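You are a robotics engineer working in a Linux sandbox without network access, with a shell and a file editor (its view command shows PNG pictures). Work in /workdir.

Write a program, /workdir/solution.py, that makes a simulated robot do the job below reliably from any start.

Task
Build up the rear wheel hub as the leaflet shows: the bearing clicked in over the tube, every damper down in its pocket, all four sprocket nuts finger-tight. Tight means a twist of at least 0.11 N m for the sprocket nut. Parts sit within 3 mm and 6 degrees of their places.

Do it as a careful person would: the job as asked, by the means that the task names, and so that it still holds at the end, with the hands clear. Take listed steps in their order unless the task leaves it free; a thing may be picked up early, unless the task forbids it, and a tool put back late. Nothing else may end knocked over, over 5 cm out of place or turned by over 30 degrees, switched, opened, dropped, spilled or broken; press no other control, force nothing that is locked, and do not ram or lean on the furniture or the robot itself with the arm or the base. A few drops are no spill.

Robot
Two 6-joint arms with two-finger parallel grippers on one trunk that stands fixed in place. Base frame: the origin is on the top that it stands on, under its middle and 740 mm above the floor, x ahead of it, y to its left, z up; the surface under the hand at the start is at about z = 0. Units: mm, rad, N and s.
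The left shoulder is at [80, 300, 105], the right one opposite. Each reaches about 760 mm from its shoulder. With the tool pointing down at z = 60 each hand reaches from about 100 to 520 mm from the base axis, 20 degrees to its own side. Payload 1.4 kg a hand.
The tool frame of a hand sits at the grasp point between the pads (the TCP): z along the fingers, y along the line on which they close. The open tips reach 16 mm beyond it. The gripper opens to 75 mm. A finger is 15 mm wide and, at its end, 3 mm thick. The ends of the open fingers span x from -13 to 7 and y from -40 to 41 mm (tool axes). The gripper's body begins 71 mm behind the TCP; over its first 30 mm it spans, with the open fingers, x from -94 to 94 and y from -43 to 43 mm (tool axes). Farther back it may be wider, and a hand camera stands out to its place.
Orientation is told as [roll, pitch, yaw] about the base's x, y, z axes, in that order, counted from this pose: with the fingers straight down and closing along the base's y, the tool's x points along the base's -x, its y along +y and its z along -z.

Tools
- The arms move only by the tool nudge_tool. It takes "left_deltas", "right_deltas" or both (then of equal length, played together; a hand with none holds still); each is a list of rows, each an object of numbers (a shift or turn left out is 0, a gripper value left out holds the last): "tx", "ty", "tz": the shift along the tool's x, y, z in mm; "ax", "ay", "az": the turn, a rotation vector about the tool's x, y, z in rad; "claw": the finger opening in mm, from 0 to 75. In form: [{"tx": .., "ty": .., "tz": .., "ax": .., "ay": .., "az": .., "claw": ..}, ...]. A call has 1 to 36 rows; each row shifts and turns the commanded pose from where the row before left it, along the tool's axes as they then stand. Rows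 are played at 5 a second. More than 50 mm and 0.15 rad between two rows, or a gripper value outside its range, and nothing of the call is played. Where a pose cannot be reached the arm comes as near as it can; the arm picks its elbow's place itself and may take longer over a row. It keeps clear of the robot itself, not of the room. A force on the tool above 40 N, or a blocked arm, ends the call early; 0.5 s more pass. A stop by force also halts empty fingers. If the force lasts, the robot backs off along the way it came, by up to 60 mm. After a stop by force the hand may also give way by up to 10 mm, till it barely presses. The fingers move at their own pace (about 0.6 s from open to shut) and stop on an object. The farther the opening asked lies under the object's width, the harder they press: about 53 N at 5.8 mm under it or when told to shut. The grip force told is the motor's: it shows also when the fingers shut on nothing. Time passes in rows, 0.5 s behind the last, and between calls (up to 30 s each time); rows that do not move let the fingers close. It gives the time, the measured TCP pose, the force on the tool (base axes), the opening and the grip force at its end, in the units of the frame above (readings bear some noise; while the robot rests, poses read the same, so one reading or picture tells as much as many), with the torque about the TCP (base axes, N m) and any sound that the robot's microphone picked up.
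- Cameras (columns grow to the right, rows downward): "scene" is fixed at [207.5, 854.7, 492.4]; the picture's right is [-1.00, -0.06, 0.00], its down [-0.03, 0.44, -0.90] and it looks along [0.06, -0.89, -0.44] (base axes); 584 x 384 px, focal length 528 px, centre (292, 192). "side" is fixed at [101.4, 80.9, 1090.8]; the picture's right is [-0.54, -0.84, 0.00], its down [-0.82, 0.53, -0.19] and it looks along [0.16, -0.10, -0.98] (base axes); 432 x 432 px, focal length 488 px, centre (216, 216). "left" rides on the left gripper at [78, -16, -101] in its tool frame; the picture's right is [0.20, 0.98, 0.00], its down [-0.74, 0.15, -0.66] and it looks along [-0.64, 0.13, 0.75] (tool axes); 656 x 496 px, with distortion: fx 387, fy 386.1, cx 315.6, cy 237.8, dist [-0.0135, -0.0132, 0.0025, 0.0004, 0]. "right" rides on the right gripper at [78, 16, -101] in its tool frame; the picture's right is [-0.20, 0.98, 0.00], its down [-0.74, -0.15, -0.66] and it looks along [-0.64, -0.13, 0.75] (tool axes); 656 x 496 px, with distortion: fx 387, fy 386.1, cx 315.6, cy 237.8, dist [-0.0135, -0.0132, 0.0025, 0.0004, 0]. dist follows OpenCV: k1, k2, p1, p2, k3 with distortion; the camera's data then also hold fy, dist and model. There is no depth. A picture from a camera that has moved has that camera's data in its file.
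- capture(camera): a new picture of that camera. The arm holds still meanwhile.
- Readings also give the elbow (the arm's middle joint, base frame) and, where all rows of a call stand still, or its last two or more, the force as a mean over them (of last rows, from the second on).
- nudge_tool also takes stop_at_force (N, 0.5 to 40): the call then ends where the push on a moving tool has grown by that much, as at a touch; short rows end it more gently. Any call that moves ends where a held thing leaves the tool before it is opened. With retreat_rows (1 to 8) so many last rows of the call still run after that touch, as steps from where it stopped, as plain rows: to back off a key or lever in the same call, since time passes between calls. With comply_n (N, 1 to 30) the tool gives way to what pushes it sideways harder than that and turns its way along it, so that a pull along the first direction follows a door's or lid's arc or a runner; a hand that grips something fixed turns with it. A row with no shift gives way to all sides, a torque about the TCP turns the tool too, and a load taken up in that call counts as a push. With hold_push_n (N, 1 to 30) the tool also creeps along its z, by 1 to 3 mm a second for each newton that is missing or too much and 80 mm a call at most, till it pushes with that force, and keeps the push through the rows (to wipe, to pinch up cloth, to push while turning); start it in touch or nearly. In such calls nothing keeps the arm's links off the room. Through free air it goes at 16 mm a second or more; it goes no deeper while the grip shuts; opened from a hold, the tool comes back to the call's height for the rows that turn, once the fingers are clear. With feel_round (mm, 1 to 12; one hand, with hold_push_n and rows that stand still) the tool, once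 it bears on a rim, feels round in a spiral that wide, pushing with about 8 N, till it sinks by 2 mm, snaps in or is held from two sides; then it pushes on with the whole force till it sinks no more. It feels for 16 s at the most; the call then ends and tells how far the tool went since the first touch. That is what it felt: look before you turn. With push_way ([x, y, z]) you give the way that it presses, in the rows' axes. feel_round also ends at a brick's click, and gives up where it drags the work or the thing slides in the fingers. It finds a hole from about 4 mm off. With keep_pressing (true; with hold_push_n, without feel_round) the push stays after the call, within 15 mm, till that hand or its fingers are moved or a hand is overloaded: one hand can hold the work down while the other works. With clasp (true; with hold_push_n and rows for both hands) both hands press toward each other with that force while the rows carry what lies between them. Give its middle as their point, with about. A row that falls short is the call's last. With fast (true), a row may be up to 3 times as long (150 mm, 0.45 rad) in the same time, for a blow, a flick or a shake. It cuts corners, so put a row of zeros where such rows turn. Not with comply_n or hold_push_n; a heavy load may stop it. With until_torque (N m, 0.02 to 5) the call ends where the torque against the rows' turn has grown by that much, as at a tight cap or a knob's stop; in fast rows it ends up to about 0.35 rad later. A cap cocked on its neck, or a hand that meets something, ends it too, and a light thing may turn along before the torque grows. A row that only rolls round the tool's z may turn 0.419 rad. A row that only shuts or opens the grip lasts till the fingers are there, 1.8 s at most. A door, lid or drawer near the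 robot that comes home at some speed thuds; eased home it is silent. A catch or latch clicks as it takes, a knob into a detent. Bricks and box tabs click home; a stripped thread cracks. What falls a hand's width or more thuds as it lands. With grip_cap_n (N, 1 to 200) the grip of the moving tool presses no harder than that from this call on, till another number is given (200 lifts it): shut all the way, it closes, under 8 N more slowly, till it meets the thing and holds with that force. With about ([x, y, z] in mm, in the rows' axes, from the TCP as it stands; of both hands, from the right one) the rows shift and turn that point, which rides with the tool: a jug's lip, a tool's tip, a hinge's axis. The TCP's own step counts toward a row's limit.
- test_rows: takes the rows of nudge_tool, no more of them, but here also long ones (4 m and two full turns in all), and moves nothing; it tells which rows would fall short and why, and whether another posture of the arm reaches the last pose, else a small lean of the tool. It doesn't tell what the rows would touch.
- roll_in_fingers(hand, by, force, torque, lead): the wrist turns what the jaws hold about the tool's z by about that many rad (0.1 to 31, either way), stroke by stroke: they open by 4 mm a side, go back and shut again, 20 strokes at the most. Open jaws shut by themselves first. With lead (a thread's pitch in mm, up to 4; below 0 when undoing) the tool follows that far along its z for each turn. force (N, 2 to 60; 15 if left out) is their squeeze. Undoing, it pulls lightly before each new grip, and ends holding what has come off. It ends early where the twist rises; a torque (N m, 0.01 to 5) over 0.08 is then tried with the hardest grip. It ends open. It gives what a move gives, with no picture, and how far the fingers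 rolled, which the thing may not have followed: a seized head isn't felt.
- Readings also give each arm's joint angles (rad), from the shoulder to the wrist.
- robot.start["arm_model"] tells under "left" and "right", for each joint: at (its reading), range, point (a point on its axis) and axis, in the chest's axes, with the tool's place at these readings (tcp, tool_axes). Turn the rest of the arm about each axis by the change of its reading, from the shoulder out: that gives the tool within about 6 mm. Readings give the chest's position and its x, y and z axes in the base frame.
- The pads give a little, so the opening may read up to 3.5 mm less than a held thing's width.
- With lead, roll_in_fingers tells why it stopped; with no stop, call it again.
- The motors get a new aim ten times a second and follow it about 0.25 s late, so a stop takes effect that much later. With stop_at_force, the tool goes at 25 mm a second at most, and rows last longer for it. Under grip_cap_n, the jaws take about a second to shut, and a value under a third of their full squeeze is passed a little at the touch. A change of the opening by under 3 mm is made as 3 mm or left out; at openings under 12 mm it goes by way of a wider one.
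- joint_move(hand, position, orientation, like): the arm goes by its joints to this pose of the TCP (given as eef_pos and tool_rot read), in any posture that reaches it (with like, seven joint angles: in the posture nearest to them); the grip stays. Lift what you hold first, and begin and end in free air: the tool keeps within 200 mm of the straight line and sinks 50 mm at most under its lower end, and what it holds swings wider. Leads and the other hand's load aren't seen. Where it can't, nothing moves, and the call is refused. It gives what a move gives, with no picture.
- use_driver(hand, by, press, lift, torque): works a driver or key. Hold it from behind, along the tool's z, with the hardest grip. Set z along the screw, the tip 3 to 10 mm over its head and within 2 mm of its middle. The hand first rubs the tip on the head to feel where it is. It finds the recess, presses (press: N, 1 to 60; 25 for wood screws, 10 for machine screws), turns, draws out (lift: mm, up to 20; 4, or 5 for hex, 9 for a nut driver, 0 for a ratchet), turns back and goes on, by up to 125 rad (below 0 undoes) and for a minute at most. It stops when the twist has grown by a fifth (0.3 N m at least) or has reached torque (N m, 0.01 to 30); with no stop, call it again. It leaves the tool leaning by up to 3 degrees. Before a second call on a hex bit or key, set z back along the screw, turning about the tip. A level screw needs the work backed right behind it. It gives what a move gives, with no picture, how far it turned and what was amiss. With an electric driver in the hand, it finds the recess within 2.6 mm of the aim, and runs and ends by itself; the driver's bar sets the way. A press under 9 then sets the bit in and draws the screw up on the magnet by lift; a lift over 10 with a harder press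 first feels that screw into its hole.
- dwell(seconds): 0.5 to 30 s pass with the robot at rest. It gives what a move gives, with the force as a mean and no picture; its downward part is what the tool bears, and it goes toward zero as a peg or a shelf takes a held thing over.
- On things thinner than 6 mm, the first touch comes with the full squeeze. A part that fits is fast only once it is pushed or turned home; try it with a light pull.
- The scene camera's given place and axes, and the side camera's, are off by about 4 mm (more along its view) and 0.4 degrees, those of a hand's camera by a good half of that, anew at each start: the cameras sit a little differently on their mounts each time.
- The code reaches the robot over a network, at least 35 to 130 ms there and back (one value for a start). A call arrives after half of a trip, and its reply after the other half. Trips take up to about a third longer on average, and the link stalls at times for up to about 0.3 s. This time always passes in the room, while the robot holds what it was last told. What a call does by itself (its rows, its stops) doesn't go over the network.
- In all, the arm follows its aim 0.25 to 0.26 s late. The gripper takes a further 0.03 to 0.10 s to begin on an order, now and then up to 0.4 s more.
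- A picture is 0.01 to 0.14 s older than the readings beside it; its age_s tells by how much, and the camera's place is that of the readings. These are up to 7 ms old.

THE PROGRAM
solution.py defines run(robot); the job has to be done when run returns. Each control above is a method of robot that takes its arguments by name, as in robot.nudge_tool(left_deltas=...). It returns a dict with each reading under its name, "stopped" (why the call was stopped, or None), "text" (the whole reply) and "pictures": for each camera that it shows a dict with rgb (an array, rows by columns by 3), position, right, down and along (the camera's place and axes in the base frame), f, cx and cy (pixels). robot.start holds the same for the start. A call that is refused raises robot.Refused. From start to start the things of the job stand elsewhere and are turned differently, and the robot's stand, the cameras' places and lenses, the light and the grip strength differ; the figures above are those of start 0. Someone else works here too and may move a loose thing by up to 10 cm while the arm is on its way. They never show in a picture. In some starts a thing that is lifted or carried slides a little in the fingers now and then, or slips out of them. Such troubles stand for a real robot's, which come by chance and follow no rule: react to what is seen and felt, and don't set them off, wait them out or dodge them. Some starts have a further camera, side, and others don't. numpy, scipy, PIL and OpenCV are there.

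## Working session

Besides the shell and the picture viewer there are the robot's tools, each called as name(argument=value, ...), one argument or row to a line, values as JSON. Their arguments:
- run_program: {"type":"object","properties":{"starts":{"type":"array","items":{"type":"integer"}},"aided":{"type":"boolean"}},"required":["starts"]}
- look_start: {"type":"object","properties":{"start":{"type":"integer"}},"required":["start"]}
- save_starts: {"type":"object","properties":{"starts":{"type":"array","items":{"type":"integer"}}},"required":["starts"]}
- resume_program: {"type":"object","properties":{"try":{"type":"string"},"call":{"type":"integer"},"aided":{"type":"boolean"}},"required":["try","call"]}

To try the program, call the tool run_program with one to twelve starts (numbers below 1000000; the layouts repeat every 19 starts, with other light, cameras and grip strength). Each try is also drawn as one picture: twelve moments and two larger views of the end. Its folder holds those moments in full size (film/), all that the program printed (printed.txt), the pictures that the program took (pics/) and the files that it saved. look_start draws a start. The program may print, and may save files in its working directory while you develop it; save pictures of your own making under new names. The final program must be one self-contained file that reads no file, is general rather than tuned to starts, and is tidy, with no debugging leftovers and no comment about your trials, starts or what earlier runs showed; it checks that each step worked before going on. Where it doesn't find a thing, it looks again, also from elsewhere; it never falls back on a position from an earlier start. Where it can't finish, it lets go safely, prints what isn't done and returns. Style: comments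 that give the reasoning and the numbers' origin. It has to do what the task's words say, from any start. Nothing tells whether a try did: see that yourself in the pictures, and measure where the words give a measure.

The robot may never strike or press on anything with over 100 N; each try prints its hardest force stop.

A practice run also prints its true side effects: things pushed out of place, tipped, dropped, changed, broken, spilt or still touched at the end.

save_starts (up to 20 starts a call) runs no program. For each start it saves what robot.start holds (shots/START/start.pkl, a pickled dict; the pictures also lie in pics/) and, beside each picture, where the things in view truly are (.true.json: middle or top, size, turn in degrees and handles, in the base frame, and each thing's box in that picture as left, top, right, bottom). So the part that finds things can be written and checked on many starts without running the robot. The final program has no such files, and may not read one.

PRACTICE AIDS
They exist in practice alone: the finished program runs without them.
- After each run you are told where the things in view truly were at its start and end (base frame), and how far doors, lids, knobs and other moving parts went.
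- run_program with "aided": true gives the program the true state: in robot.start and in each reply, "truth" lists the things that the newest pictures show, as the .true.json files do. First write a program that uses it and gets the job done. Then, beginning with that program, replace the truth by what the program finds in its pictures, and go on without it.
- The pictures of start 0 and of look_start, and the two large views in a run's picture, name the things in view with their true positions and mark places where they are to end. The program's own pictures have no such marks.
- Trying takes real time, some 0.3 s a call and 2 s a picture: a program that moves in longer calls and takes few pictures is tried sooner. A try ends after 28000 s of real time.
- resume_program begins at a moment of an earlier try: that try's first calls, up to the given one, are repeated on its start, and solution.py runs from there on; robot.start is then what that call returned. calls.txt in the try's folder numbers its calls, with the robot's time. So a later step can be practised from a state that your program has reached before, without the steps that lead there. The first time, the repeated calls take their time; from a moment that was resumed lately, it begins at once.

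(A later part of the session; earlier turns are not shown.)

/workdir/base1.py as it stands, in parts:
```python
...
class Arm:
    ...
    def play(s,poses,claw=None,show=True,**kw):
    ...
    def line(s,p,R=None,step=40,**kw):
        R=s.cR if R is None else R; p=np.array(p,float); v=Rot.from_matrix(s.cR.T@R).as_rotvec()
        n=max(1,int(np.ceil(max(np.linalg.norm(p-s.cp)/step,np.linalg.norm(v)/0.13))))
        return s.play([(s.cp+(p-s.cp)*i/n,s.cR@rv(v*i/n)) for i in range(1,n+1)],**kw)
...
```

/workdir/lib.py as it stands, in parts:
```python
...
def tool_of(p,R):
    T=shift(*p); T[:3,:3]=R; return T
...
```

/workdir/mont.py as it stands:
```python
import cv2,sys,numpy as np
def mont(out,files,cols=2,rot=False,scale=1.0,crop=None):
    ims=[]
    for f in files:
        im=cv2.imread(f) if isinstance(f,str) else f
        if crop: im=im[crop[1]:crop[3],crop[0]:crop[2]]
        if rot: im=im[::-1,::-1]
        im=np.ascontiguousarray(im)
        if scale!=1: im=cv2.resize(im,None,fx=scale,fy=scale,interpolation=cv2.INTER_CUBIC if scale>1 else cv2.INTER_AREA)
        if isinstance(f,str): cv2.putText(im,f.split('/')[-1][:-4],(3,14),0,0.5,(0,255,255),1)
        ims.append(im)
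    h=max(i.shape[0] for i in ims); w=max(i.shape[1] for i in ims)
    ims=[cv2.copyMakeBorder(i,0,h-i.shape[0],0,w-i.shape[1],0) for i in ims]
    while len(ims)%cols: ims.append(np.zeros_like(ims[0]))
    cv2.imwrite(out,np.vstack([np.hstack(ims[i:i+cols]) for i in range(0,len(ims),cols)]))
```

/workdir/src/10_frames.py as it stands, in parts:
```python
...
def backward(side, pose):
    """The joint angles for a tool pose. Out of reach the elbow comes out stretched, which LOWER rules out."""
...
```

```bash
cd /workdir; cat > t1.py <<'E'
from lib import *
import base1
for f in ('runs/004_start0/data.pkl','runs/004_start1/data.pkl'):
  d=pickle.load(open(f,'rb'))
  for k,side in (('R',-1),('L',1)):
    prev=None; print(f,k)
    for e in d[k][:14]:
        qc=backward(side,tool_of(e['cp'],e['cR'])); qm=backward(side,tool_of(e['p'],e['R']))
        if prev is not None: print('move',((qc-prev)*1000).round(0),'lag',((qm-qc)*1000).round(1),'e',(e['p']-e['cp']).round(1),'F',e['F'],'T',e['T'])
        prev=qc
E
python3 t1.py
```

```text
runs/004_start0/data.pkl R
move [ 882.  448. -392. -106.    0.    0.] lag [ 0.9 -2.5 -0.1  4.6 -0.6 -2.3] e [-1.1 -0.7  0.9] F [-5.  -5.4 -3.5] T [0.   0.   0.03]
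move [   0.  229. -259.  180.   -0.   -0.] lag [  0.5 -19.9  30.3 -16.4  -2.    0.1] e [-1.2 -1.7  0.6] F [-6.3 -7.  -4.6] T [ 0.04 -0.03  0.01]
move [ 128. -268.  329. -159.  -25.  875.] lag [-0.6 -2.9  7.9 -4.6  0.6 -2. ] e [-0.3 -0.6 -1. ] F [4.1 5.4 2.6] T [-0.02 -0.01 -0.05]
move [ 28. -35. 116.  19.  10. 670.] lag [-1.8 -6.2 13.  -8.6 -1.2  0.1] e [ 0.2 -1.3 -1. ] F [3.  5.6 2.2] T [-0.05  0.   -0.06]
move [ -8. 119. -99.  79.  16.   8.] lag [-1.8 -8.1 11.7 -6.6 -2.1  0.4] e [ 0.3 -1.6  0.2] F [-3.8 -5.4 -2.9] T [ 0.02 -0.03 -0.04]
move [  27. -313.  239. -173.  -43.  -22.] lag [-5.3  0.2  2.3  1.1  3.4  9.2] e [ 1.  -1.2 -0.9] F [3.  3.1 1.8] T [-0.01  0.04  0.03]
move [ -175.    32.  -148.   -38.    43. -1531.] lag [ 0.1 -4.1  3.   1.1 -0.2  4.1] e [-0.6 -1.   0.5] F [-0.7  1.2  0.3] T [-0.04 -0.04 -0.02]
move [-128.  197. -107.  112.   25. -875.] lag [ 1.8  1.1 -5.6  4.  -4.7  3.5] e [ 0.1 -0.1  0.8] F [-4.1 -2.8 -2.4] T [ 0.   -0.05  0.05]
move [ -28.  -35.  116.   19.  -10. -670.] lag [ -0.8 -10.9  15.1 -10.    1.2  -1.4] e [-0.7 -0.8  0.2] F [2.9 3.6 2.2] T [-0.04  0.01  0.07]
move [  8. 119. -99.  79. -16.  -8.] lag [ -4.  -10.1  16.5 -11.3   6.1   8.5] e [-0.6 -1.3 -0.1] F [-2.5 -2.7 -1.8] T [ 0.04 -0.01  0.01]
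move [ -37. -384.  256. -166.   54.   29.] lag [ 1.2  3.2 -1.8  0.2 -2.8  1.6] e [ 0.4  0.3 -0.7] F [-1.5  0.  -0.3] T [ 0.   -0.01 -0.06]
move [ 184.  281. -174. -112.  -54. 1524.] lag [-3.3 -3.9  7.4 -3.6  4.7 -1.1] e [-0.2 -1.  -0.5] F [2.5 2.8 2.1] T [-0.04  0.07 -0.04]
move [-882. -390.  224.  266.    0.    0.] lag [ 6.4 -0.4 -3.6 -2.  -7.3 -6.3] e [1.1 0.8 1. ] F [ 1.4 -0.2  0.3] T [-0.06 -0.05 -0.03]
runs/004_start0/data.pkl L
move [-850.  379. -293. -136.   -0.    0.] lag [-1.1 -8.1  7.9 -2.8 -2.3 -1.3] e [-1.4  0.5  0.9] F [ 0.6 -1.3  0.9] T [0.02 0.06 0.  ]
move [   0.  213. -218.  155.   -0.   -0.] lag [-1.7 -5.   6.9 -4.9  4.3  3.2] e [-0.3  0.1  0.2] F [-4.8  5.3 -3.6] T [-0.02  0.02  0.  ]
move [ 133. -248.  281. -131.  -26.  870.] lag [ 0.9 -3.2  4.4  0.1  0.9 -3.5] e [-0.5  1.2 -0.1] F [ 3.7 -2.7  2.2] T [-0.01  0.01 -0.07]
move [ 30. -31. 108.  22.  10. 669.] lag [-2.8 -1.5  3.1 -1.4  1.   0.9] e [-0.9 -0.4 -0.3] F [ 3.8 -2.8  2.2] T [ 0.    0.04 -0.05]
move [ -9. 115. -87.  71.  16.   8.] lag [-1.1 -2.8  3.8 -3.  -1.1 -4.4] e [-0.7 -0.2  0.1] F [-3.7  4.7 -2.5] T [-0.02 -0.01  0.01]
move [  30. -305.  210. -151.  -45.  -24.] lag [-1.7  5.5 -3.8 -4.   1.1  5.2] e [ 1.4 -1.7 -0.5] F [ 0.7 -1.  -1.9] T [ 0.   -0.03 -0.02]
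move [ -183.    29.  -142.   -41.    45. -1523.] lag [-1.4 -1.   1.6  1.4  1.9  4.6] e [-0.8  0.3 -0.2] F [ 1.3 -0.4  0.2] T [-0.04  0.04  0.06]
move [-133.  193.  -90.   99.   26. -870.] lag [-0.1 -2.2  4.2 -2.6  2.8  1.5] e [ 0.1  0.6 -0.2] F [-2.   3.7 -1.9] T [-0.08  0.01  0.09]
move [ -30.  -31.  108.   22.  -10. -669.] lag [ -1.4  -3.8  14.1 -12.    3.4   2. ] e [-0.2  0.4 -2.1] F [ 3.4 -4.7  2.1] T [0.04 0.01 0.07]
move [  9. 115. -87.  71. -16.  -8.] lag [-1.  -1.2  4.5  0.9  3.9  5.5] e [-0.6  1.4 -0.5] F [-3.2  4.6 -2.6] T [-0.01 -0.06  0.04]
move [ -40. -376.  222. -140.   57.   32.] lag [ 1.2 -4.7  9.1 -5.  -2.7 -1.7] e [-0.4  0.7 -1.1] F [-1.6  3.8 -3.2] T [-0.03 -0.01  0.05]
move [ 194.  275. -150. -131.  -57. 1515.] lag [-3.5 -2.7  5.2  0.4  3.8 -3.8] e [-1.3  0.7 -0.5] F [0.9 0.  1.7] T [ 0.04  0.03 -0.06]
move [ 850. -327.  137.  290.   -0.   -0.] lag [-0.7 -3.3 -1.1 -1.6  8.4  6.6] e [0.3 0.9 1.1] F [ 3.2 -0.7  2.7] T [0.02 0.01 0.02]
runs/004_start1/data.pkl R
move [ 954.  663. -732.   19.    0.   -0.] lag [  3.7   5.2 -13.4   9.3  -0.8  -3.1] e [-1.3  1.1  1.1] F [2.9 5.  3.1] T [-0.02  0.05  0.01]
move [116. -56. 108.  -0. -23. 886.] lag [ 1.3  5.  -8.8  4.7  2.4 -7.2] e [-0.8  0.9  0. ] F [-0.3  0.  -0.6] T [ 0.03 -0.02 -0.04]
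move [ 25. -52. 152.   0.   9. 673.] lag [ 2.   2.3 -3.7  1.6  2.4 -5.2] e [-1.   0.8 -0.1] F [3.4 5.8 1.5] T [-0.04 -0.01 -0.06]
move [  15. -212.  199. -135.  -24.  -11.] lag [ 1.2 -3.4 10.7 -7.4  3.6 -1.7] e [-1.2  0.1 -1.7] F [3.1 4.5 1.8] T [0.03 0.01 0.01]
move [ -156.    45.  -173.   -25.    39. -1549.] lag [ 3.2 -2.2  2.9 -3.8 -1.1  2.1] e [-0.7  0.8  0.2] F [1.6 3.4 2.2] T [-0.04 -0.04  0.07]
move [-116.  220. -177.  159.   23. -886.] lag [ 4.6 -0.2 -6.5  4.  -3.2  1.7] e [-1.1  0.9  1.6] F [-0.2 -1.3  0. ] T [0.   0.05 0.07]
move [ -25.  -52.  152.    0.   -9. -673.] lag [ -1.6  -8.8  17.8 -10.7   3.5   3.1] e [-0.8 -1.  -0.8] F [-1.8 -1.7 -1.6] T [ 0.   -0.03  0.01]
move [ -23. -288.  232. -142.   34.   16.] lag [  1.4 -11.5  23.   -7.1  -4.1  -2.4] e [-2.2 -2.3 -2.5] F [3.1 2.9 3.4] T [ 0.01  0.05 -0.01]
move [ 164.  308. -260.  -52.  -48. 1543.] lag [-1.9 -3.4  6.  -4.6  3.7  2.3] e [ 0.2 -0.3 -0.1] F [-3.  -4.9 -2.4] T [ 0.03  0.02 -0.08]
move [-954. -575.  501.  174.   -0.   -0.] lag [-4.5 -6.8  6.  -0.2  1.7  8.4] e [-1.6 -1.3  0.2] F [-3.7 -0.4 -2.8] T [ 0.05 -0.03  0.04]
runs/004_start1/data.pkl L
move [-755.  228.  -93. -185.   -0.   -0.] lag [ 5.5 -2.2  8.4 -7.2 -1.1 -0.4] e [ 1.1  1.4 -1.4] F [-1.9  1.7  0.1] T [ 0.02 -0.05 -0.01]
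move [   0.  194. -159.  116.    0.    0.] lag [ 3.8 -1.   3.  -3.  -0.3 -2.7] e [ 1.   1.  -0.4] F [-5.9  3.9 -1.8] T [-0.04 -0.02  0.03]
move [ 147. -224.  210.  -84.  -29.  856.] lag [-1.7  3.6 -4.8  3.3  1.8 -2.4] e [ 0.1 -0.3 -0. ] F [ 3.2 -2.7  0.9] T [ 0.    0.06 -0.02]
move [ 33. -26.  98.  28.  11. 665.] lag [ 2.   5.4 -4.9 -1.1 -1.7 -5.1] e [ 1.4 -0.4 -0.3] F [ 2.3 -1.7  1.5] T [ 0.01 -0.01 -0.06]
move [-11. 111. -65.  53.  18.  10.] lag [-3.2 -2.9  7.2 -8.2 -1.1  2.3] e [-0.6 -1.2 -0.8] F [-4.   3.5 -1.8] T [-0.1   0.01 -0.06]
move [  37. -296.  155. -105.  -51.  -30.] lag [ 2.3 -6.6 10.  -1.5  1.7  2.4] e [-1.   1.8 -1. ] F [ 3.  -2.5  3.2] T [0.09 0.03 0.06]
move [ -206.    23.  -132.   -46.    51. -1501.] lag [ 2.6 -3.1  0.3  4.8 -3.7  3.2] e [-1.   1.1  0.6] F [-1.5  2.  -1.3] T [0.   0.01 0.03]
move [-147.  187.  -55.   70.   29. -856.] lag [-3.7 -6.   9.  -5.9  0.9  7.2] e [-1.6 -0.2 -0.4] F [-3.5  6.5 -1.8] T [-0.03 -0.01  0.  ]
move [ -33.  -26.   98.   28.  -11. -665.] lag [-0.1 -0.2 -0.9  2.4  1.6  5.5] e [-0.2  0.6  0.3] F [ 3.3 -4.1  2.2] T [0.   0.07 0.03]
move [ 11. 111. -65.  53. -18. -10.] lag [ 3.2 -4.2  2.8 -0.5  3.1 -2.1] e [0.9 1.5 0.8] F [-3.7  3.2 -1.7] T [-0.02 -0.1   0.08]
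move [ -50. -364.  155.  -84.   64.   41.] lag [  6.5   3.4  -5.2   5.8  -3.6 -10.4] e [1.3 0.8 0.2] F [ 1.5 -2.5  0.3] T [-0.01  0.06  0.01]
move [ 219.  265.  -99. -172.  -64. 1490.] lag [ 2.   0.2 -0.3 -2.9  0.8 -3.7] e [1.3 0.2 0.1] F [-4.6  2.9 -2.7] T [ 0.   -0.06  0.  ]
move [ 755. -183.  -45.  329.    0.    0.] lag [-4.9 -2.   4.9 -3.9  4.6  2.9] e [-0.1 -0.7 -0.7] F [-3.  -0.8 -2.7] T [-0.05 -0.07 -0.05]
```

```bash
cd /workdir; cat base1.py > solution.py; cat >> solution.py <<'E'
def run(robot):
    A=Arm(robot,'right'); out=open('log.txt','w')
    def show(tag): print(tag,round(A.r['time_s'],1),'cmd',A.cp.round(1),'err',(A.p-A.cp).round(1),'rot',np.degrees(Rot.from_matrix(A.R@A.cR.T).as_rotvec()).round(2),'F',A.F,'T',A.T,file=out)
    A.line([380,-430,110],claw=0,show=False); show('go')
    for i in range(3): A.play([(A.cp,A.cR)]*3,show=False); show('still')
    for ax in range(3):
        for sg in (1,-1):
            for i in range(6): A.line(A.cp+np.eye(3)[ax]*.4*sg,show=False); show('step%d%+d'%(ax,sg))
    for k in range(4):
        A.line(A.cp+[[15,0,0],[0,15,0],[-15,0,0],[0,-15,0]][k],show=False); show('big')
        p=A.cp.copy()
        A.play([(p+np.array([np.cos(i*2.4),np.sin(i*2.4),(-1)**i*.7])*3*(1-i/10),A.cR) for i in range(11)],show=False); show(' dither')
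    A.line([380,-430,45],show=False); show('low')
    for i in range(32):
        A.line(A.cp-[0,0,1.5],show=False); show('down')
        if A.F[2]>28: break
    for i in range(3): A.play([(A.cp,A.cR)]*5,show=False); show('still')
    for i in range(5): A.line(A.cp+[0,1.5,0],show=False); show('side')
    for i in range(6): A.line(A.cp+[0,0,2],show=False); show('up')
    A.line(A.cp+[0,0,40],show=False)
    r=robot.test_rows(right_deltas=[{'tz':1}]); print(r['text'],file=out)
    r=robot.nudge_tool(right_deltas=[{'tz':40},{'tz':20}],stop_at_force=6); print(r['text'],file=out)
    r=robot.nudge_tool(right_deltas=[{'tz':0}]*5,hold_push_n=10); print(r['text'],file=out)
    r=robot.nudge_tool(right_deltas=[{'tz':0}]*5); print(r['text'],file=out)
    r=robot.nudge_tool(right_deltas=[{'tz':0}]*5,hold_push_n=15,feel_round=3); print(r['text'],file=out)
    r=robot.nudge_tool(right_deltas=[{'tz':-20}]); print(r['text'],file=out)
    out.close()
E
```

```text
(no output)
```

run_program(
  starts=[3],
  aided=true,
)

```text
start 3: the program ran to its end; ended at 107 s after 100 calls; force stops 0; side effects: none; picture: runs/006_start3/film.png
truly, at the start (base frame, mm): long distance tube middle [260.0, -179.0, 34.0], turned 53.0 degrees; black rubber damper middle [395.0, -152.0, 22.0], turned 80.0 degrees; black rubber damper middle [452.0, 125.0, 22.0], turned -143.0 degrees; black rubber damper middle [312.0, -286.0, 22.0], turned 34.0 degrees; black rubber damper middle [411.0, -238.0, 22.0], turned -152.0 degrees; sprocket carrier middle [280.0, 220.0, 33.0], turned -90.0 degrees; gold sprocket middle [392.0, 332.0, 29.0], turned -90.0 degrees; short black axle collar middle [232.0, -274.0, 24.0], turned 103.0 degrees; orange wheel bearing middle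 [196.0, -139.0, 6.0], turned 105.0 degrees; sprocket nut middle [291.0, -117.0, 19.0], turned 6.0 degrees; sprocket nut middle [124.0, -184.0, 7.0], turned -138.0 degrees; sprocket nut middle [477.0, -292.0, 19.0], turned -113.0 degrees; rear wheel hub middle [315.0, 60.0, 49.0], turned -90.0 degrees; hub parts board middle [350.0, 60.0, 13.0], turned -90.0 degrees; hub leaflet middle [622.0, -48.0, 133.0], turned -91.0 degrees; orange shop t-shirt middle [408.0, 633.0, 44.0], its own corners (two of the hem, then the upper outer ends) [[400.0, 727.0, 3.0], [426.0, 623.0, 2.0], [279.0, 714.0, 12.0], [467.0, 702.0, 1.0]], the middle of its top edge [376.0, 523.0, 5.0], 12% lying open
truly, at the end (base frame, mm): long distance tube middle [260.0, -179.0, 34.0], turned 53.0 degrees; black rubber damper middle [395.0, -152.0, 22.0], turned 80.0 degrees; black rubber damper middle [452.0, 125.0, 22.0], turned -143.0 degrees; black rubber damper middle [312.0, -286.0, 22.0], turned 34.0 degrees; black rubber damper middle [411.0, -238.0, 22.0], turned -152.0 degrees; sprocket carrier middle [280.0, 220.0, 33.0], turned -90.0 degrees; gold sprocket middle [392.0, 332.0, 29.0], turned -90.0 degrees; short black axle collar middle [232.0, -274.0, 24.0], turned 103.0 degrees; orange wheel bearing middle [196.0, -139.0, 6.0], turned 105.0 degrees; sprocket nut middle [291.0, -117.0, 19.0], turned 6.0 degrees; sprocket nut middle [124.0, -184.0, 7.0], turned -138.0 degrees; sprocket nut middle [477.0, -292.0, 19.0], turned -113.0 degrees; rear wheel hub middle [315.0, 60.0, 49.0], turned -90.0 degrees; hub parts board middle [350.0, 60.0, 13.0], turned -90.0 degrees; orange shop t-shirt middle [408.0, 633.0, 44.0], its own corners (two of the hem, then the upper outer ends)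 [[400.0, 727.0, 3.0], [426.0, 623.0, 2.0], [279.0, 714.0, 12.0], [467.0, 702.0, 1.0]], the middle of its top edge [376.0, 523.0, 5.0], 12% lying open; hub leaflet middle [622.0, -48.0, 133.0], turned -91.0 degrees
```

```bash
cd /workdir; grep -v -e '^left' -e '^chest' -e elbow -e joint runs/006_start3/log.txt | cut -c1-260
```

```text
go 1.4 cmd [ 380. -430.  110.] err [-0.6 -0.1  0.8] rot [-0.23  0.17 -0.06] F [-5.9  2.3 -2. ] T [ 0.02  0.07 -0.1 ]
still 2.5 cmd [ 380. -430.  110.] err [-0.8 -0.3  0.9] rot [-0.23  0.23 -0.17] F [-2.3 -0.2 -1.4] T [-0.01  0.04 -0.01]
still 3.7 cmd [ 380. -430.  110.] err [-0.8 -0.3  0.9] rot [-0.23  0.23 -0.17] F [-2.4  0.  -0.6] T [ 0.01  0.03 -0.03]
still 4.9 cmd [ 380. -430.  110.] err [-0.7 -0.3  0.9] rot [-0.23  0.23 -0.17] F [-2.5  0.8 -1.2] T [0.02 0.   0.  ]
step0+1 5.6 cmd [ 380.4 -430.   110. ] err [-1.1 -0.3  0.9] rot [-0.23  0.23 -0.17] F [-1.7  0.3 -0.7] T [ 0.    0.02 -0.05]
step0+1 6.4 cmd [ 380.8 -430.   110. ] err [-1.3 -0.5  0.5] rot [-0.23  0.29 -0.17] F [-2.7  1.  -0.6] T [-0.03  0.05 -0.04]
step0+1 7.2 cmd [ 381.2 -430.   110. ] err [-1.1 -0.6 -0.3] rot [-0.23  0.29 -0.06] F [-3.1  1.  -0.7] T [-0.02  0.   -0.03]
step0+1 7.9 cmd [ 381.6 -430.   110. ] err [-1.4 -0.6 -0.2] rot [-0.23  0.29 -0.06] F [-2.3  0.4 -1. ] T [-0.07  0.03 -0.02]
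step0+1 8.7 cmd [ 382. -430.  110.] err [-1.8 -0.6 -0.2] rot [-0.23  0.29 -0.06] F [-2.4  0.  -0.3] T [-0.03  0.03  0.02]
step0+1 9.4 cmd [ 382.4 -430.   110. ] err [-0.4 -0.6 -0.1] rot [-0.34  0.12 -0.06] F [ 0.2 -0.9  2.2] T [-0.02  0.02 -0.02]
step0-1 10.2 cmd [ 382. -430.  110.] err [ 0.  -0.5 -0.1] rot [-0.34  0.12 -0.06] F [-0.7  0.2  1.2] T [-0.01  0.02  0.02]
step0-1 10.9 cmd [ 381.6 -430.   110. ] err [-0.7  0.  -0.5] rot [-0.23  0.23 -0.06] F [ 6.  -1.5  1.7] T [-0.04  0.04  0.02]
step0-1 11.7 cmd [ 381.2 -430.   110. ] err [-0.6 -0.5 -0.6] rot [-0.17  0.34 -0.06] F [ 3.4 -1.4  1.5] T [-0.03  0.02 -0.04]
step0-1 12.4 cmd [ 380.8 -430.   110. ] err [-0.3 -0.5 -0.6] rot [-0.17  0.34 -0.06] F [ 2.8 -0.1  1.9] T [-0.03 -0.01 -0.01]
step0-1 13.2 cmd [ 380.4 -430.   110. ] err [-0.2 -0.2 -0.1] rot [-0.17  0.34 -0.06] F [-1.9  0.8 -0.3] T [-0.07 -0.01  0.02]
step0-1 13.9 cmd [ 380. -430.  110.] err [ 0.3 -0.3  0. ] rot [-0.17  0.23 -0.06] F [ 0.4 -0.6  0.2] T [ 0.   -0.01 -0.02]
step1+1 14.7 cmd [ 380.  -429.6  110. ] err [ 0.3 -0.7  0. ] rot [-0.17  0.23 -0.06] F [ 0.4 -0.5 -0.4] T [ 0.03  0.02 -0.04]
step1+1 15.5 cmd [ 380.  -429.2  110. ] err [-0.5 -0.6 -1.1] rot [-0.17  0.34 -0.06] F [ 3.6 -1.   1.1] T [-0.01  0.02  0.  ]
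step1+1 16.2 cmd [ 380.  -428.8  110. ] err [-0.4 -0.9 -0.9] rot [-0.17  0.34  0.06] F [ 0.  -0.3 -2. ] T [-0.03 -0.01 -0.01]
step1+1 17.0 cmd [ 380.  -428.4  110. ] err [-0.4 -1.3 -0.8] rot [-0.17  0.34  0.06] F [ 0.8  0.6 -0.3] T [-0.03  0.05  0.01]
step1+1 17.7 cmd [ 380. -428.  110.] err [-0.7 -0.5 -0.8] rot [-0.23  0.29  0.12] F [ 4.3 -2.3  1. ] T [-0.03  0.04  0.  ]
step1+1 18.5 cmd [ 380.  -427.6  110. ] err [-0.7 -0.8 -0.8] rot [-0.23  0.29  0.12] F [ 2.5 -1.1  0.3] T [0.03 0.01 0.01]
step1-1 19.2 cmd [ 380. -428.  110.] err [-0.8 -0.4 -0.8] rot [-0.23  0.29  0.12] F [ 3.  -1.2  0. ] T [ 0.02 -0.01 -0.03]
step1-1 20.0 cmd [ 380.  -428.4  110. ] err [-0.8  0.  -0.8] rot [-0.23  0.29  0.12] F [ 2.1 -1.7  0. ] T [-0.02  0.05  0.01]
step1-1 20.7 cmd [ 380.  -428.8  110. ] err [-1.6 -0.3 -1.1] rot [-0.23  0.29  0.  ] F [ 2.7 -0.5  0.5] T [-0.03  0.05  0.01]
step1-1 21.5 cmd [ 380.  -429.2  110. ] err [-0.4 -0.4  0. ] rot [-0.23  0.12  0.  ] F [-2.3  1.1 -0.9] T [-0.05 -0.02  0.04]
step1-1 22.2 cmd [ 380.  -429.6  110. ] err [-0.4  0.   0. ] rot [-0.23  0.12  0.  ] F [-0.9  0.6 -0.3] T [-0.01  0.02 -0.04]
step1-1 23.0 cmd [ 380. -430.  110.] err [ 0.2 -0.4  0.3] rot [-0.34  0.   -0.06] F [-2.6  2.2 -1.4] T [-0.07  0.    0.  ]
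step2+1 23.8 cmd [ 380.  -430.   110.4] err [ 0.2 -0.4 -0.1] rot [-0.34  0.   -0.06] F [-3.9  1.  -0.8] T [-0.04  0.03 -0.02]
step2+1 24.5 cmd [ 380.  -430.   110.8] err [ 0.  -0.2 -0.5] rot [-0.34  0.   -0.06] F [ 1.  -0.1  0.8] T [-0.04  0.02  0.03]
step2+1 25.3 cmd [ 380.  -430.   111.2] err [ 0.  -0.2 -0.9] rot [-0.34  0.   -0.06] F [ 1.5 -0.6  0.3] T [-0.03  0.01  0.  ]
step2+1 26.0 cmd [ 380.  -430.   111.6] err [ 0.3 -0.8 -0. ] rot [-0.34  0.   -0.06] F [-3.1  1.3 -1. ] T [-0.02  0.02 -0.01]
step2+1 26.8 cmd [ 380. -430.  112.] err [ 0.3 -0.8 -0.3] rot [-0.34  0.   -0.06] F [-2.9  1.2 -1.6] T [-0.03 -0.06  0.03]
step2+1 27.5 cmd [ 380.  -430.   112.4] err [ 0.6 -0.6  0.1] rot [-0.34  0.   -0.06] F [-5.8  3.2 -2. ] T [-0.05  0.03 -0.07]
step2-1 28.3 cmd [ 380. -430.  112.] err [-0.3 -0.1 -0. ] rot [-0.23  0.17 -0.06] F [ 2.1 -0.2  0.9] T [-0.03  0.04  0.  ]
step2-1 29.1 cmd [ 380.  -430.   111.6] err [-0.3 -0.1  0.4] rot [-0.23  0.17 -0.06] F [ 1.  -0.6  1.2] T [-0.03  0.02 -0.01]
step2-1 29.8 cmd [ 380.  -430.   111.2] err [-0.1  0.2  0.4] rot [-0.23  0.17  0.  ] F [ 0.9 -0.5  0.7] T [-0.04  0.04 -0.04]
step2-1 30.6 cmd [ 380.  -430.   110.8] err [-0.1  0.2  0.8] rot [-0.23  0.17  0.  ] F [ 0.5 -0.2  0.2] T [-0.05  0.03  0.  ]
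step2-1 31.3 cmd [ 380.  -430.   110.4] err [-0.8 -0.3  0.3] rot [-0.23  0.29 -0.11] F [ 1.7 -0.5  1.5] T [-0.01  0.03 -0.02]
step2-1 32.1 cmd [ 380. -430.  110.] err [-0.7  0.2  0. ] rot [-0.23  0.29  0.  ] F [ 2.1 -1.6  0.7] T [-0.02  0.05 -0.01]
big 32.8 cmd [ 395. -430.  110.] err [-0.4 -0.9  0.3] rot [-0.29  0.    0.11] F [-6.9  2.9 -2.8] T [-0.04 -0.01  0.  ]
 dither 35.6 cmd [ 395. -430.  110.] err [-0.3 -0.3 -1.4] rot [-0.23  0.34  0.06] F [-1.5 -0.3 -0.6] T [-0.01  0.01 -0.04]
big 36.3 cmd [ 395. -415.  110.] err [-0.1 -0.2 -2.4] rot [-0.11  0.34  0.11] F [ 3.5 -0.9  2.1] T [-0.02  0.07  0.02]
 dither 39.1 cmd [ 395. -415.  110.] err [ 0.2 -0.8 -1. ] rot [-0.23  0.23  0.06] F [ 2.9 -1.5  0.9] T [-0.01  0.03 -0.05]
big 39.8 cmd [ 380. -415.  110.] err [ 0.6  0.  -1.1] rot [-0.23  0.23 -0.06] F [ 5.6 -1.6  1.2] T [-0.01  0.04 -0.01]
 dither 42.6 cmd [ 380. -415.  110.] err [ 0.5 -0.9 -0.7] rot [-0.23  0.12  0.06] F [-0.9  0.  -0.3] T [-0.02  0.01  0.01]
big 43.4 cmd [ 380. -430.  110.] err [-0.7 -0.4  0. ] rot [-0.29  0.   -0.17] F [-3.5  1.7 -1.4] T [-0.04 -0.04 -0.03]
 dither 46.1 cmd [ 380. -430.  110.] err [-0.2 -0.3 -1.2] rot [-0.23  0.29  0.  ] F [-0.9  1.   0.4] T [-0.03  0.02  0.02]
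low 47.1 cmd [ 380. -430.   45.] err [ 0.6 -0.1 -0.9] rot [-0.29  0.    0.17] F [ 2.  -1.3  1. ] T [0.   0.04 0.03]
down 47.8 cmd [ 380.  -430.    43.5] err [ 0.5  0.2 -0.8] rot [-0.23  0.12  0.17] F [-0.3 -0.5  1.4] T [-0.01  0.05  0.02]
down 48.6 cmd [ 380. -430.   42.] err [ 0.  -0.5 -0.3] rot [-0.23  0.12  0.06] F [-0.1  0.2  0.5] T [0.01 0.06 0.01]
down 49.3 cmd [ 380.  -430.    40.5] err [ 0.3 -0.3  0.1] rot [-0.23  0.12  0.06] F [-0.6  0.4  0.7] T [-0.05  0.02  0.  ]
down 50.1 cmd [ 380. -430.   39.] err [ 0.2 -0.7 -0.3] rot [-0.23  0.12  0.06] F [0.2 0.1 1.1] T [0.   0.03 0.01]
down 50.9 cmd [ 380.  -430.    37.5] err [-0.3  0.3 -0.2] rot [-0.23  0.17  0.  ] F [ 0.9 -0.8  1. ] T [-0.02  0.01  0.02]
down 51.6 cmd [ 380. -430.   36.] err [-0.2  0.1  0.2] rot [-0.23  0.12  0.11] F [ 0.  -0.5  1.1] T [0.03 0.01 0.  ]
down 52.4 cmd [ 380.  -430.    34.5] err [0.1 0.3 0.7] rot [-0.23  0.17  0.11] F [-0.3 -0.4  0.6] T [-0.04  0.02  0.  ]
down 53.1 cmd [ 380. -430.   33.] err [ 0.6 -0.3 -0.1] rot [-0.23  0.17  0.  ] F [-2.2  1.4 -0.2] T [-0.04  0.03  0.02]
down 53.9 cmd [ 380.  -430.    31.5] err [ 0.4 -0.4 -0.7] rot [-0.23  0.17  0.  ] F [-3.5  1.   0.6] T [-0.01  0.06  0.06]
down 54.6 cmd [ 380. -430.   30.] err [ 0.4 -0.2  0.1] rot [-0.23  0.17  0.  ] F [-0.5  0.9  0.7] T [-0.01  0.03  0.  ]
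down 55.4 cmd [ 380.  -430.    28.5] err [-0.2 -0.6  0.3] rot [-0.23  0.17  0.  ] F [-0.4  0.1  0.7] T [-0.02  0.04  0.  ]
down 56.1 cmd [ 380. -430.   27.] err [ 0.2 -0.4 -0.5] rot [-0.23  0.17  0.  ] F [-0.7  0.4  1.1] T [-0.01  0.02  0.02]
down 56.9 cmd [ 380.  -430.    25.5] err [ 0.6 -0.5 -0.6] rot [-0.23  0.17  0.  ] F [ 3.8 -1.1 -0.4] T [-0.06  0.1   0.01]
down 57.7 cmd [ 380. -430.   24.] err [ 0.7 -0.2 -0.4] rot [-0.23  0.12  0.  ] F [ 0.5 -0.4  1.4] T [-0.01  0.02  0.02]
down 58.4 cmd [ 380.  -430.    22.5] err [ 0.  -0.2 -0.6] rot [-0.23  0.17  0.  ] F [ 0.5 -0.6  1.3] T [-0.02  0.06 -0.05]
down 59.2 cmd [ 380. -430.   21.] err [0.6 0.3 0.1] rot [-0.23  0.17  0.11] F [-3.1  0.6  0.6] T [0.02 0.04 0.04]
down 59.9 cmd [ 380.  -430.    19.5] err [ 0.2  0.  -0.2] rot [-0.23  0.17  0.  ] F [ 1.4 -0.2  0.5] T [-0.02  0.05 -0.05]
down 60.7 cmd [ 380. -430.   18.] err [0.1 0.1 0. ] rot [-0.23  0.17  0.  ] F [0.3 0.5 0.7] T [0.   0.03 0.  ]
down 61.4 cmd [ 380.  -430.    16.5] err [0.3 0.4 0.5] rot [-0.23  0.17  0.11] F [ 0.6 -0.4  1. ] T [-0.02  0.04  0.01]
down 62.2 cmd [ 380. -430.   15.] err [-0.2  0.1  1. ] rot [-0.23  0.12  0.  ] F [ 2.  -1.   3.2] T [-0.02  0.02  0.  ]
down 63.0 cmd [ 380.  -430.    13.5] err [-0.1  0.4  2.2] rot [-0.23  0.17  0.  ] F [ 1.1 -0.6  4.7] T [0.05 0.   0.02]
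down 63.7 cmd [ 380. -430.   12.] err [0.1 0.2 3.5] rot [-0.23  0.17  0.11] F [ 3.5 -2.2 10.1] T [ 0.05  0.04 -0.02]
down 64.5 cmd [ 380.  -430.    10.5] err [-0.3 -0.3  4.7] rot [-0.23  0.12  0.  ] F [ 4.2 -0.8 10.8] T [0.07 0.05 0.  ]
down 65.2 cmd [ 380. -430.    9.] err [-0.5 -0.1  6.2] rot [-0.29  0.   -0.  ] F [ 3.8 -0.4 13.4] T [0.02 0.09 0.  ]
down 66.0 cmd [ 380.  -430.     7.5] err [-0.6  0.   7.3] rot [-0.29  0.12  0.  ] F [ 3.4 -1.2 18.4] T [ 0.03  0.   -0.02]
down 66.7 cmd [ 380. -430.    6.] err [-0.8 -0.1  8.5] rot [-0.52  0.06  0.06] F [ 4.3 -1.1 20.4] T [ 0.02  0.09 -0.04]
down 67.5 cmd [ 380.  -430.     4.5] err [-1.3 -0.2  9.6] rot [-0.52  0.06  0.06] F [ 4.  -0.6 21.5] T [ 0.05  0.05 -0.03]
down 68.2 cmd [ 380. -430.    3.] err [-1.2 -0.2 10.8] rot [-0.52  0.17  0.06] F [ 0.3  0.2 23.5] T [ 0.   -0.04  0.02]
down 69.0 cmd [ 380.  -430.     1.5] err [-2.8  0.1 11. ] rot [-0.63  0.52  0.06] F [ 2.8 -0.7 25.6] T [ 0.    0.02 -0.03]
down 69.7 cmd [ 380. -430.    0.] err [-2.9  0.  12. ] rot [-0.63  0.58  0.06] F [ 3.6  0.2 28.1] T [ 0.04  0.06 -0.02]
still 71.3 cmd [ 380. -430.    0.] err [-2.9  0.  12.1] rot [-0.63  0.58  0.06] F [ 3.2 -0.5 28.2] T [ 0.02  0.01 -0.03]
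still 72.8 cmd [ 380. -430.    0.] err [-3.   0.  12.1] rot [-0.63  0.58  0.06] F [ 3.5  0.1 27.8] T [ 0.04  0.   -0.01]
still 74.5 cmd [ 380. -430.    0.] err [-3.   0.  12.1] rot [-0.63  0.58  0.06] F [ 3.6  0.1 27.6] T [ 0.06 -0.03 -0.01]
side 75.2 cmd [ 380.  -428.5    0. ] err [-2.9 -1.2 12.1] rot [-0.91  0.58  0.06] F [ 3.8 -0.2 28.5] T [ 0.03  0.03 -0.02]
side 76.0 cmd [ 380. -427.    0.] err [-2.9 -2.4 12. ] rot [-1.09  0.52  0.12] F [ 4.  -0.2 27.8] T [ 0.04  0.03 -0.06]
side 76.8 cmd [ 380.  -425.5    0. ] err [-2.8 -3.4 12.3] rot [-1.26  0.46  0.12] F [ 1.6 -0.4 25.6] T [-0.04 -0.08  0.  ]
side 77.5 cmd [ 380. -424.    0.] err [-2.5 -4.1 12.3] rot [-1.49  0.63  0.24] F [ 3.4 -1.2 27.5] T [ 0.05  0.06 -0.04]
side 78.3 cmd [ 380.  -422.5    0. ] err [-2.5 -5.1 12.2] rot [-1.83  0.52  0.35] F [ 3.3 -0.7 28.4] T [ 0.04  0.03 -0.02]
up 79.0 cmd [ 380.  -422.5    2. ] err [-2.3 -5.2 10.7] rot [-1.83  0.4   0.35] F [ 1.3 -0.6 25.3] T [-0.01 -0.02 -0.03]
up 79.8 cmd [ 380.  -422.5    4. ] err [-0.8 -6.   9.7] rot [-1.95  0.23  0.35] F [ 0.4 -0.2 23. ] T [-0.01 -0.03  0.  ]
up 80.5 cmd [ 380.  -422.5    6. ] err [-0.4 -6.2  8.2] rot [-1.95  0.23  0.35] F [-0.9  0.  19.3] T [-0.02 -0.04 -0.07]
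up 81.3 cmd [ 380.  -422.5    8. ] err [-0.1 -5.7  6.5] rot [-2.01  0.23  0.46] F [-0.4  0.  16.1] T [ 0.   -0.04 -0.02]
up 82.0 cmd [ 380.  -422.5   10. ] err [-0.1 -6.   5.1] rot [-2.01  0.12  0.35] F [-2.3 -0.6  9.3] T [-0.08  0.02 -0.02]
up 82.8 cmd [ 380.  -422.5   12. ] err [ 0.2 -5.7  3.3] rot [-1.95  0.23  0.46] F [-4.  -0.1  6.9] T [-0.01 -0.03  0.  ]
every row is in reach
time_s: 86.0
right_eef_pos: [379.1, -422.4, 16.5]
right_tool_rot: [-0.007, 0.005, -0.002]
right_contact_force: [-4.0, 0.7, 0.4]
right_ft_torque: [0.0, -0.01, 0.0]
right_gripper_width: 0.0
right_gripper_force: 40.1
stopped in row 2 (right hand): the force on the tool changed by as much as was asked; the commanded pose now lies on the row's line, as far along as the tool got
time_s: 87.5
right_eef_pos: [379.1, -422.2, 15.2]
right_tool_rot: [-0.007, 0.003, 0.0]
right_contact_force: [3.2, -1.5, 11.9]
right_mean force: [3.38, -1.43, 10.77]
right_ft_torque: [0.06, 0.04, 0.0]
right_gripper_width: 0.0
right_gripper_force: 40.5
time_s: 89.1
right_eef_pos: [379.1, -422.2, 15.2]
right_tool_rot: [-0.007, 0.003, 0.0]
right_contact_force: [2.9, -0.9, 10.7]
right_mean force: [3.37, -1.73, 11.46]
right_ft_torque: [0.04, 0.02, -0.04]
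right_gripper_width: 0.0
right_gripper_force: 40.5
time_s: 105.9
right_eef_pos: [379.5, -422.0, 15.3]
right_tool_rot: [-0.014, 0.014, -0.012]
right_contact_force: [2.8, -2.0, 10.5]
right_mean force: [0.82, 0.05, 9.81]
right_ft_torque: [-0.04, 0.09, 0.09]
right_gripper_width: 0.0
right_gripper_force: 40.1
the right tool went since the first touch: [0.1, 0.1, 0.0]
time_s: 106.7
right_eef_pos: [381.6, -420.0, 29.5]
right_tool_rot: [-0.009, 0.007, -0.002]
right_contact_force: [-1.6, 0.2, -2.1]
right_ft_torque: [-0.09, -0.02, 0.0]
right_gripper_width: 0.0
right_gripper_force: 40.2
```

```bash
cd /workdir
cat ba3.py | head -60; cat > t1.py <<'E'
from lib import *
d=pickle.load(open('runs/004_start0/data.pkl','rb'))['shots']
print(len(d),d[0].keys())
mont('v/a.png',[d[i]['pic']['rgb'][:380,:,::-1] for i in (0,2,4,13,15,len(d)-1)],3,rot=True,scale=.8)
E
python3 t1.py
```

```text
from ba2 import *
X2,G2=pickle.load(open('runs/X2.pkl','rb')); G.update(G2); G.update(sc=25,sR=48,sr=11.5,bR=45,br=4.4,zd=34.5,ck=17.5,ci=11,zck=48,zcb=48,cb=22.8)
V=[];X=[];j=0
for run,hub in (('004_start0',(315,10)),('004_start1',(315,60))):
    D=pickle.load(open(f'runs/{run}/data.pkl','rb'))['shots']; l=model(G,hub)
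    for i,s in enumerate(D):
        v=View(s['pic']); fingermask(v,s['hand']); v.s=s
        if s['tag']=='hub': x=X2[j]; j+=1; pp=('rim','boss','rib','board','mat','car','spr')
        else:
            k='car' if s['tag'][0:2]=='sp' else 'spr'; pp=('car','spr','board')
            P,T=l[k]; P2,T2=cat([l[k] for k in pp])
            x0=[X[-1]] if s['tag']=='step' and V[-1][0].s['tag']=='step' else coarse(v,P2,T2,None)
            c=[fitpose(v,P2,T2,(15,8,4,2),fitpose(v,P,T,(15,10,6,4),x)[0]) for x in x0]
            x,n=max(c,key=lambda t:t[1]); print(n,end=' ')
        V.append((v,hub,pp)); X.append(x)
for rng in (3,3,2,2,2): X=joint(V,X,G,'r1 r2 r3 r4 zb r5 zs w zr m zd cd sc sR sr bR br ck ci zck zcb cb stR stz str'.split(),None,rng)
out=[]
for (v,hub,pp),x in zip(V,X):
    setpose(v,x); P,T=cat([model(G,hub)[k] for k in pp]); x,n=fitpose(v,P,T,(2,),x); setpose(v,x)
    out.append(dict({k:v.s[k] for k in ('tag','hand','p','R','q','F','T')},hub=hub,Rc=v.R,pc=v.p,Rc0=v.R0,pc0=v.p0,n=n,x=x))
pickle.dump((out,G),open('runs/X3.pkl','wb'))
ims=[]
for i in (25,26,28): setpose(V[i][0],X[i]); ims.append(draw(V[i][0],cat(list(model(G,(315,10)).values()))[0],2)[:460,300:1000])
mont('v/a.png',ims,3)
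56 dict_keys(['tag', 'hand', 'pic', 'p', 'R', 'q', 'truth', 'w', 'F', 'T'])
```

View /workdir/v/a.png

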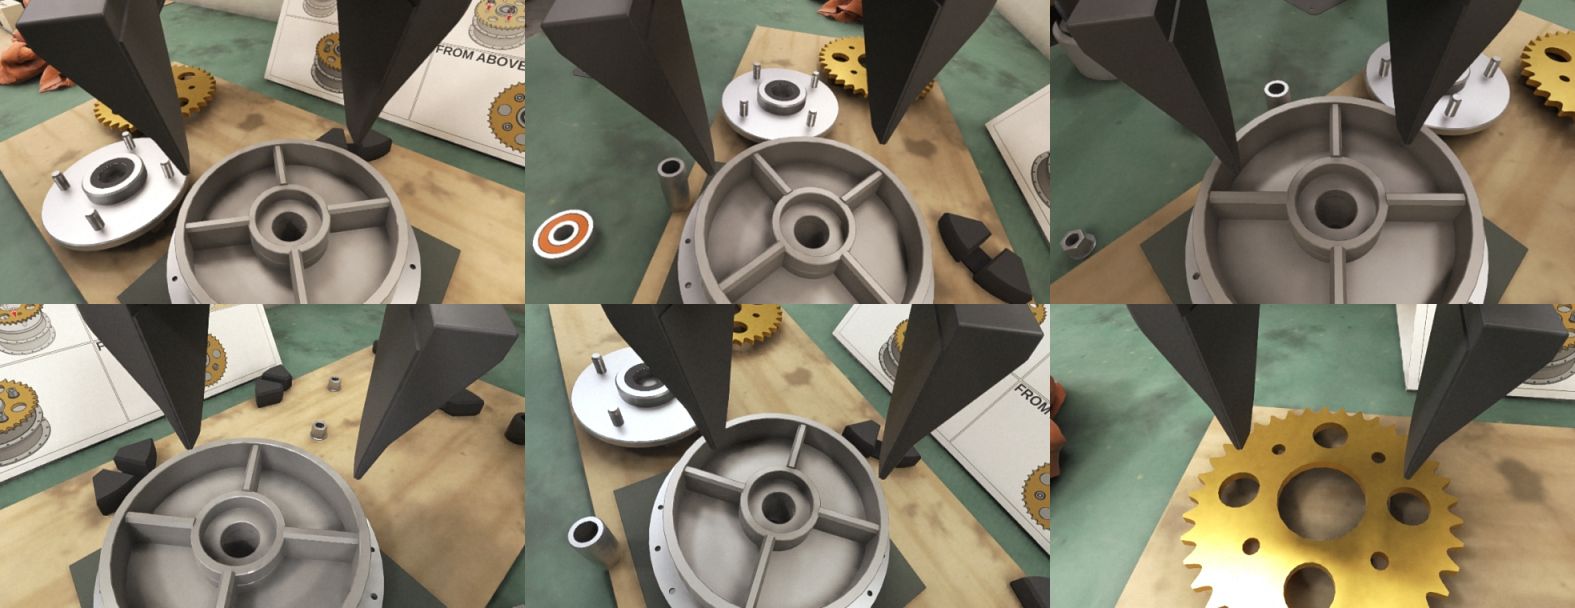

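```bash
cd /workdir; cat > t1.py <<'E'
from lib import *
D=pickle.load(open('runs/005_start0/data.pkl','rb'))['shots']
ims=[]
for i in (10,11,12):
    s=D[i]; print(s['hand'],s['p'],s['w'],s.keys())
    ims.append((255*(s['pic']['rgb'][:,:,::-1]/255)**.6).astype(np.uint8))
mont('v/a.png',ims,3,rot=True,scale=.8)
E
python3 t1.py; grep -n -B3 -A12 "side" runs/005_start0/solution.py | sed -n '/def run/,$p' | head -50
```

```text
left [ 228.7 -109.7  131.1] 75.0 dict_keys(['tag', 'hand', 'pic', 'p', 'R', 'q', 'w', 'both'])
left [ 229.9 -109.6  130.2] 75.0 dict_keys(['tag', 'hand', 'pic', 'p', 'R', 'q', 'w', 'both'])
left [ 229.8 -110.3  129.9] 75.0 dict_keys(['tag', 'hand', 'pic', 'p', 'R', 'q', 'w', 'both'])
64-def run(robot):
65-    L=Arm(robot,'left'); R=Arm(robot,'right')
66-    T=robot.start['truth']; shots=[]
67-    def shoot(A,tag,cam=None):
68-        r=robot.capture(camera=cam or A.hand)
69-        shots.append(dict(tag=tag,hand=cam or A.hand,pic=r['pictures'][cam or A.hand],p=A.p,R=A.R,q=A.q,w=A.w,both=[(B.p,B.R) for B in (L,R)]))
70-    def go(A,p,Rr,**k):
71:        q=ik(A.side,p,Rr)
72-        if not ok(q): print('skip',p); return False
73-        A.goq(q,show=False,**k); return True
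74-    # fingers against the board / table
75-    for A in (R,L):
76:        p=np.array([250,300.*A.side,110]); go(A,p,lean(A.side,p,0,-0.1))
77-        for w in (75,55,35,15,0):
78-            A.play([(A.cp,A.cR)]*3,claw=w,show=False); shoot(A,'finger')
79-        A.play([(A.cp,A.cR)]*3,claw=75,show=False)
80:    # side views of the right gripper from the left camera
81-    go(R,[230,-110,150.],rpy(0,0,0))
82-    mR=L.R.T@View0(shots[-1]['pic']); 
83-    for yaw in (0,-0.8,1.57):
84-        go(R,[230,-110,130.],rpy(0,0,yaw))
85-        for p,a in (([230,120,190.],(-0.75,0,0)),):
86-            go(L,p,Rx(-0.95)@Rz(-1.57)@R0); shoot(R,'gripper','left')
87-    go(L,[250,300,150.],rpy(0,0,0))
88-    go(R,[300,-250,130.],rpy(0,0,0))
89-    for name,near in (('black rubber damper',(339,-272)),('short black axle collar',(263,-274)),('sprocket nut',(439,-205)),('orange wheel bearing',(149,13))):
90-        t=min([t for t in T if t['name']==name],key=lambda t:np.hypot(t['centre'][0]-near[0],t['centre'][1]-near[1])); c=np.array(t['centre'])
91-        for yaw,tilt,z in ((0,0,100),(0,0,62),(1.5,0,62),(-1.5,0,62),(0,.4,70),(0,-.15,62)):
92-            if name[0]=='o' and (abs(yaw)>1): z=100
```

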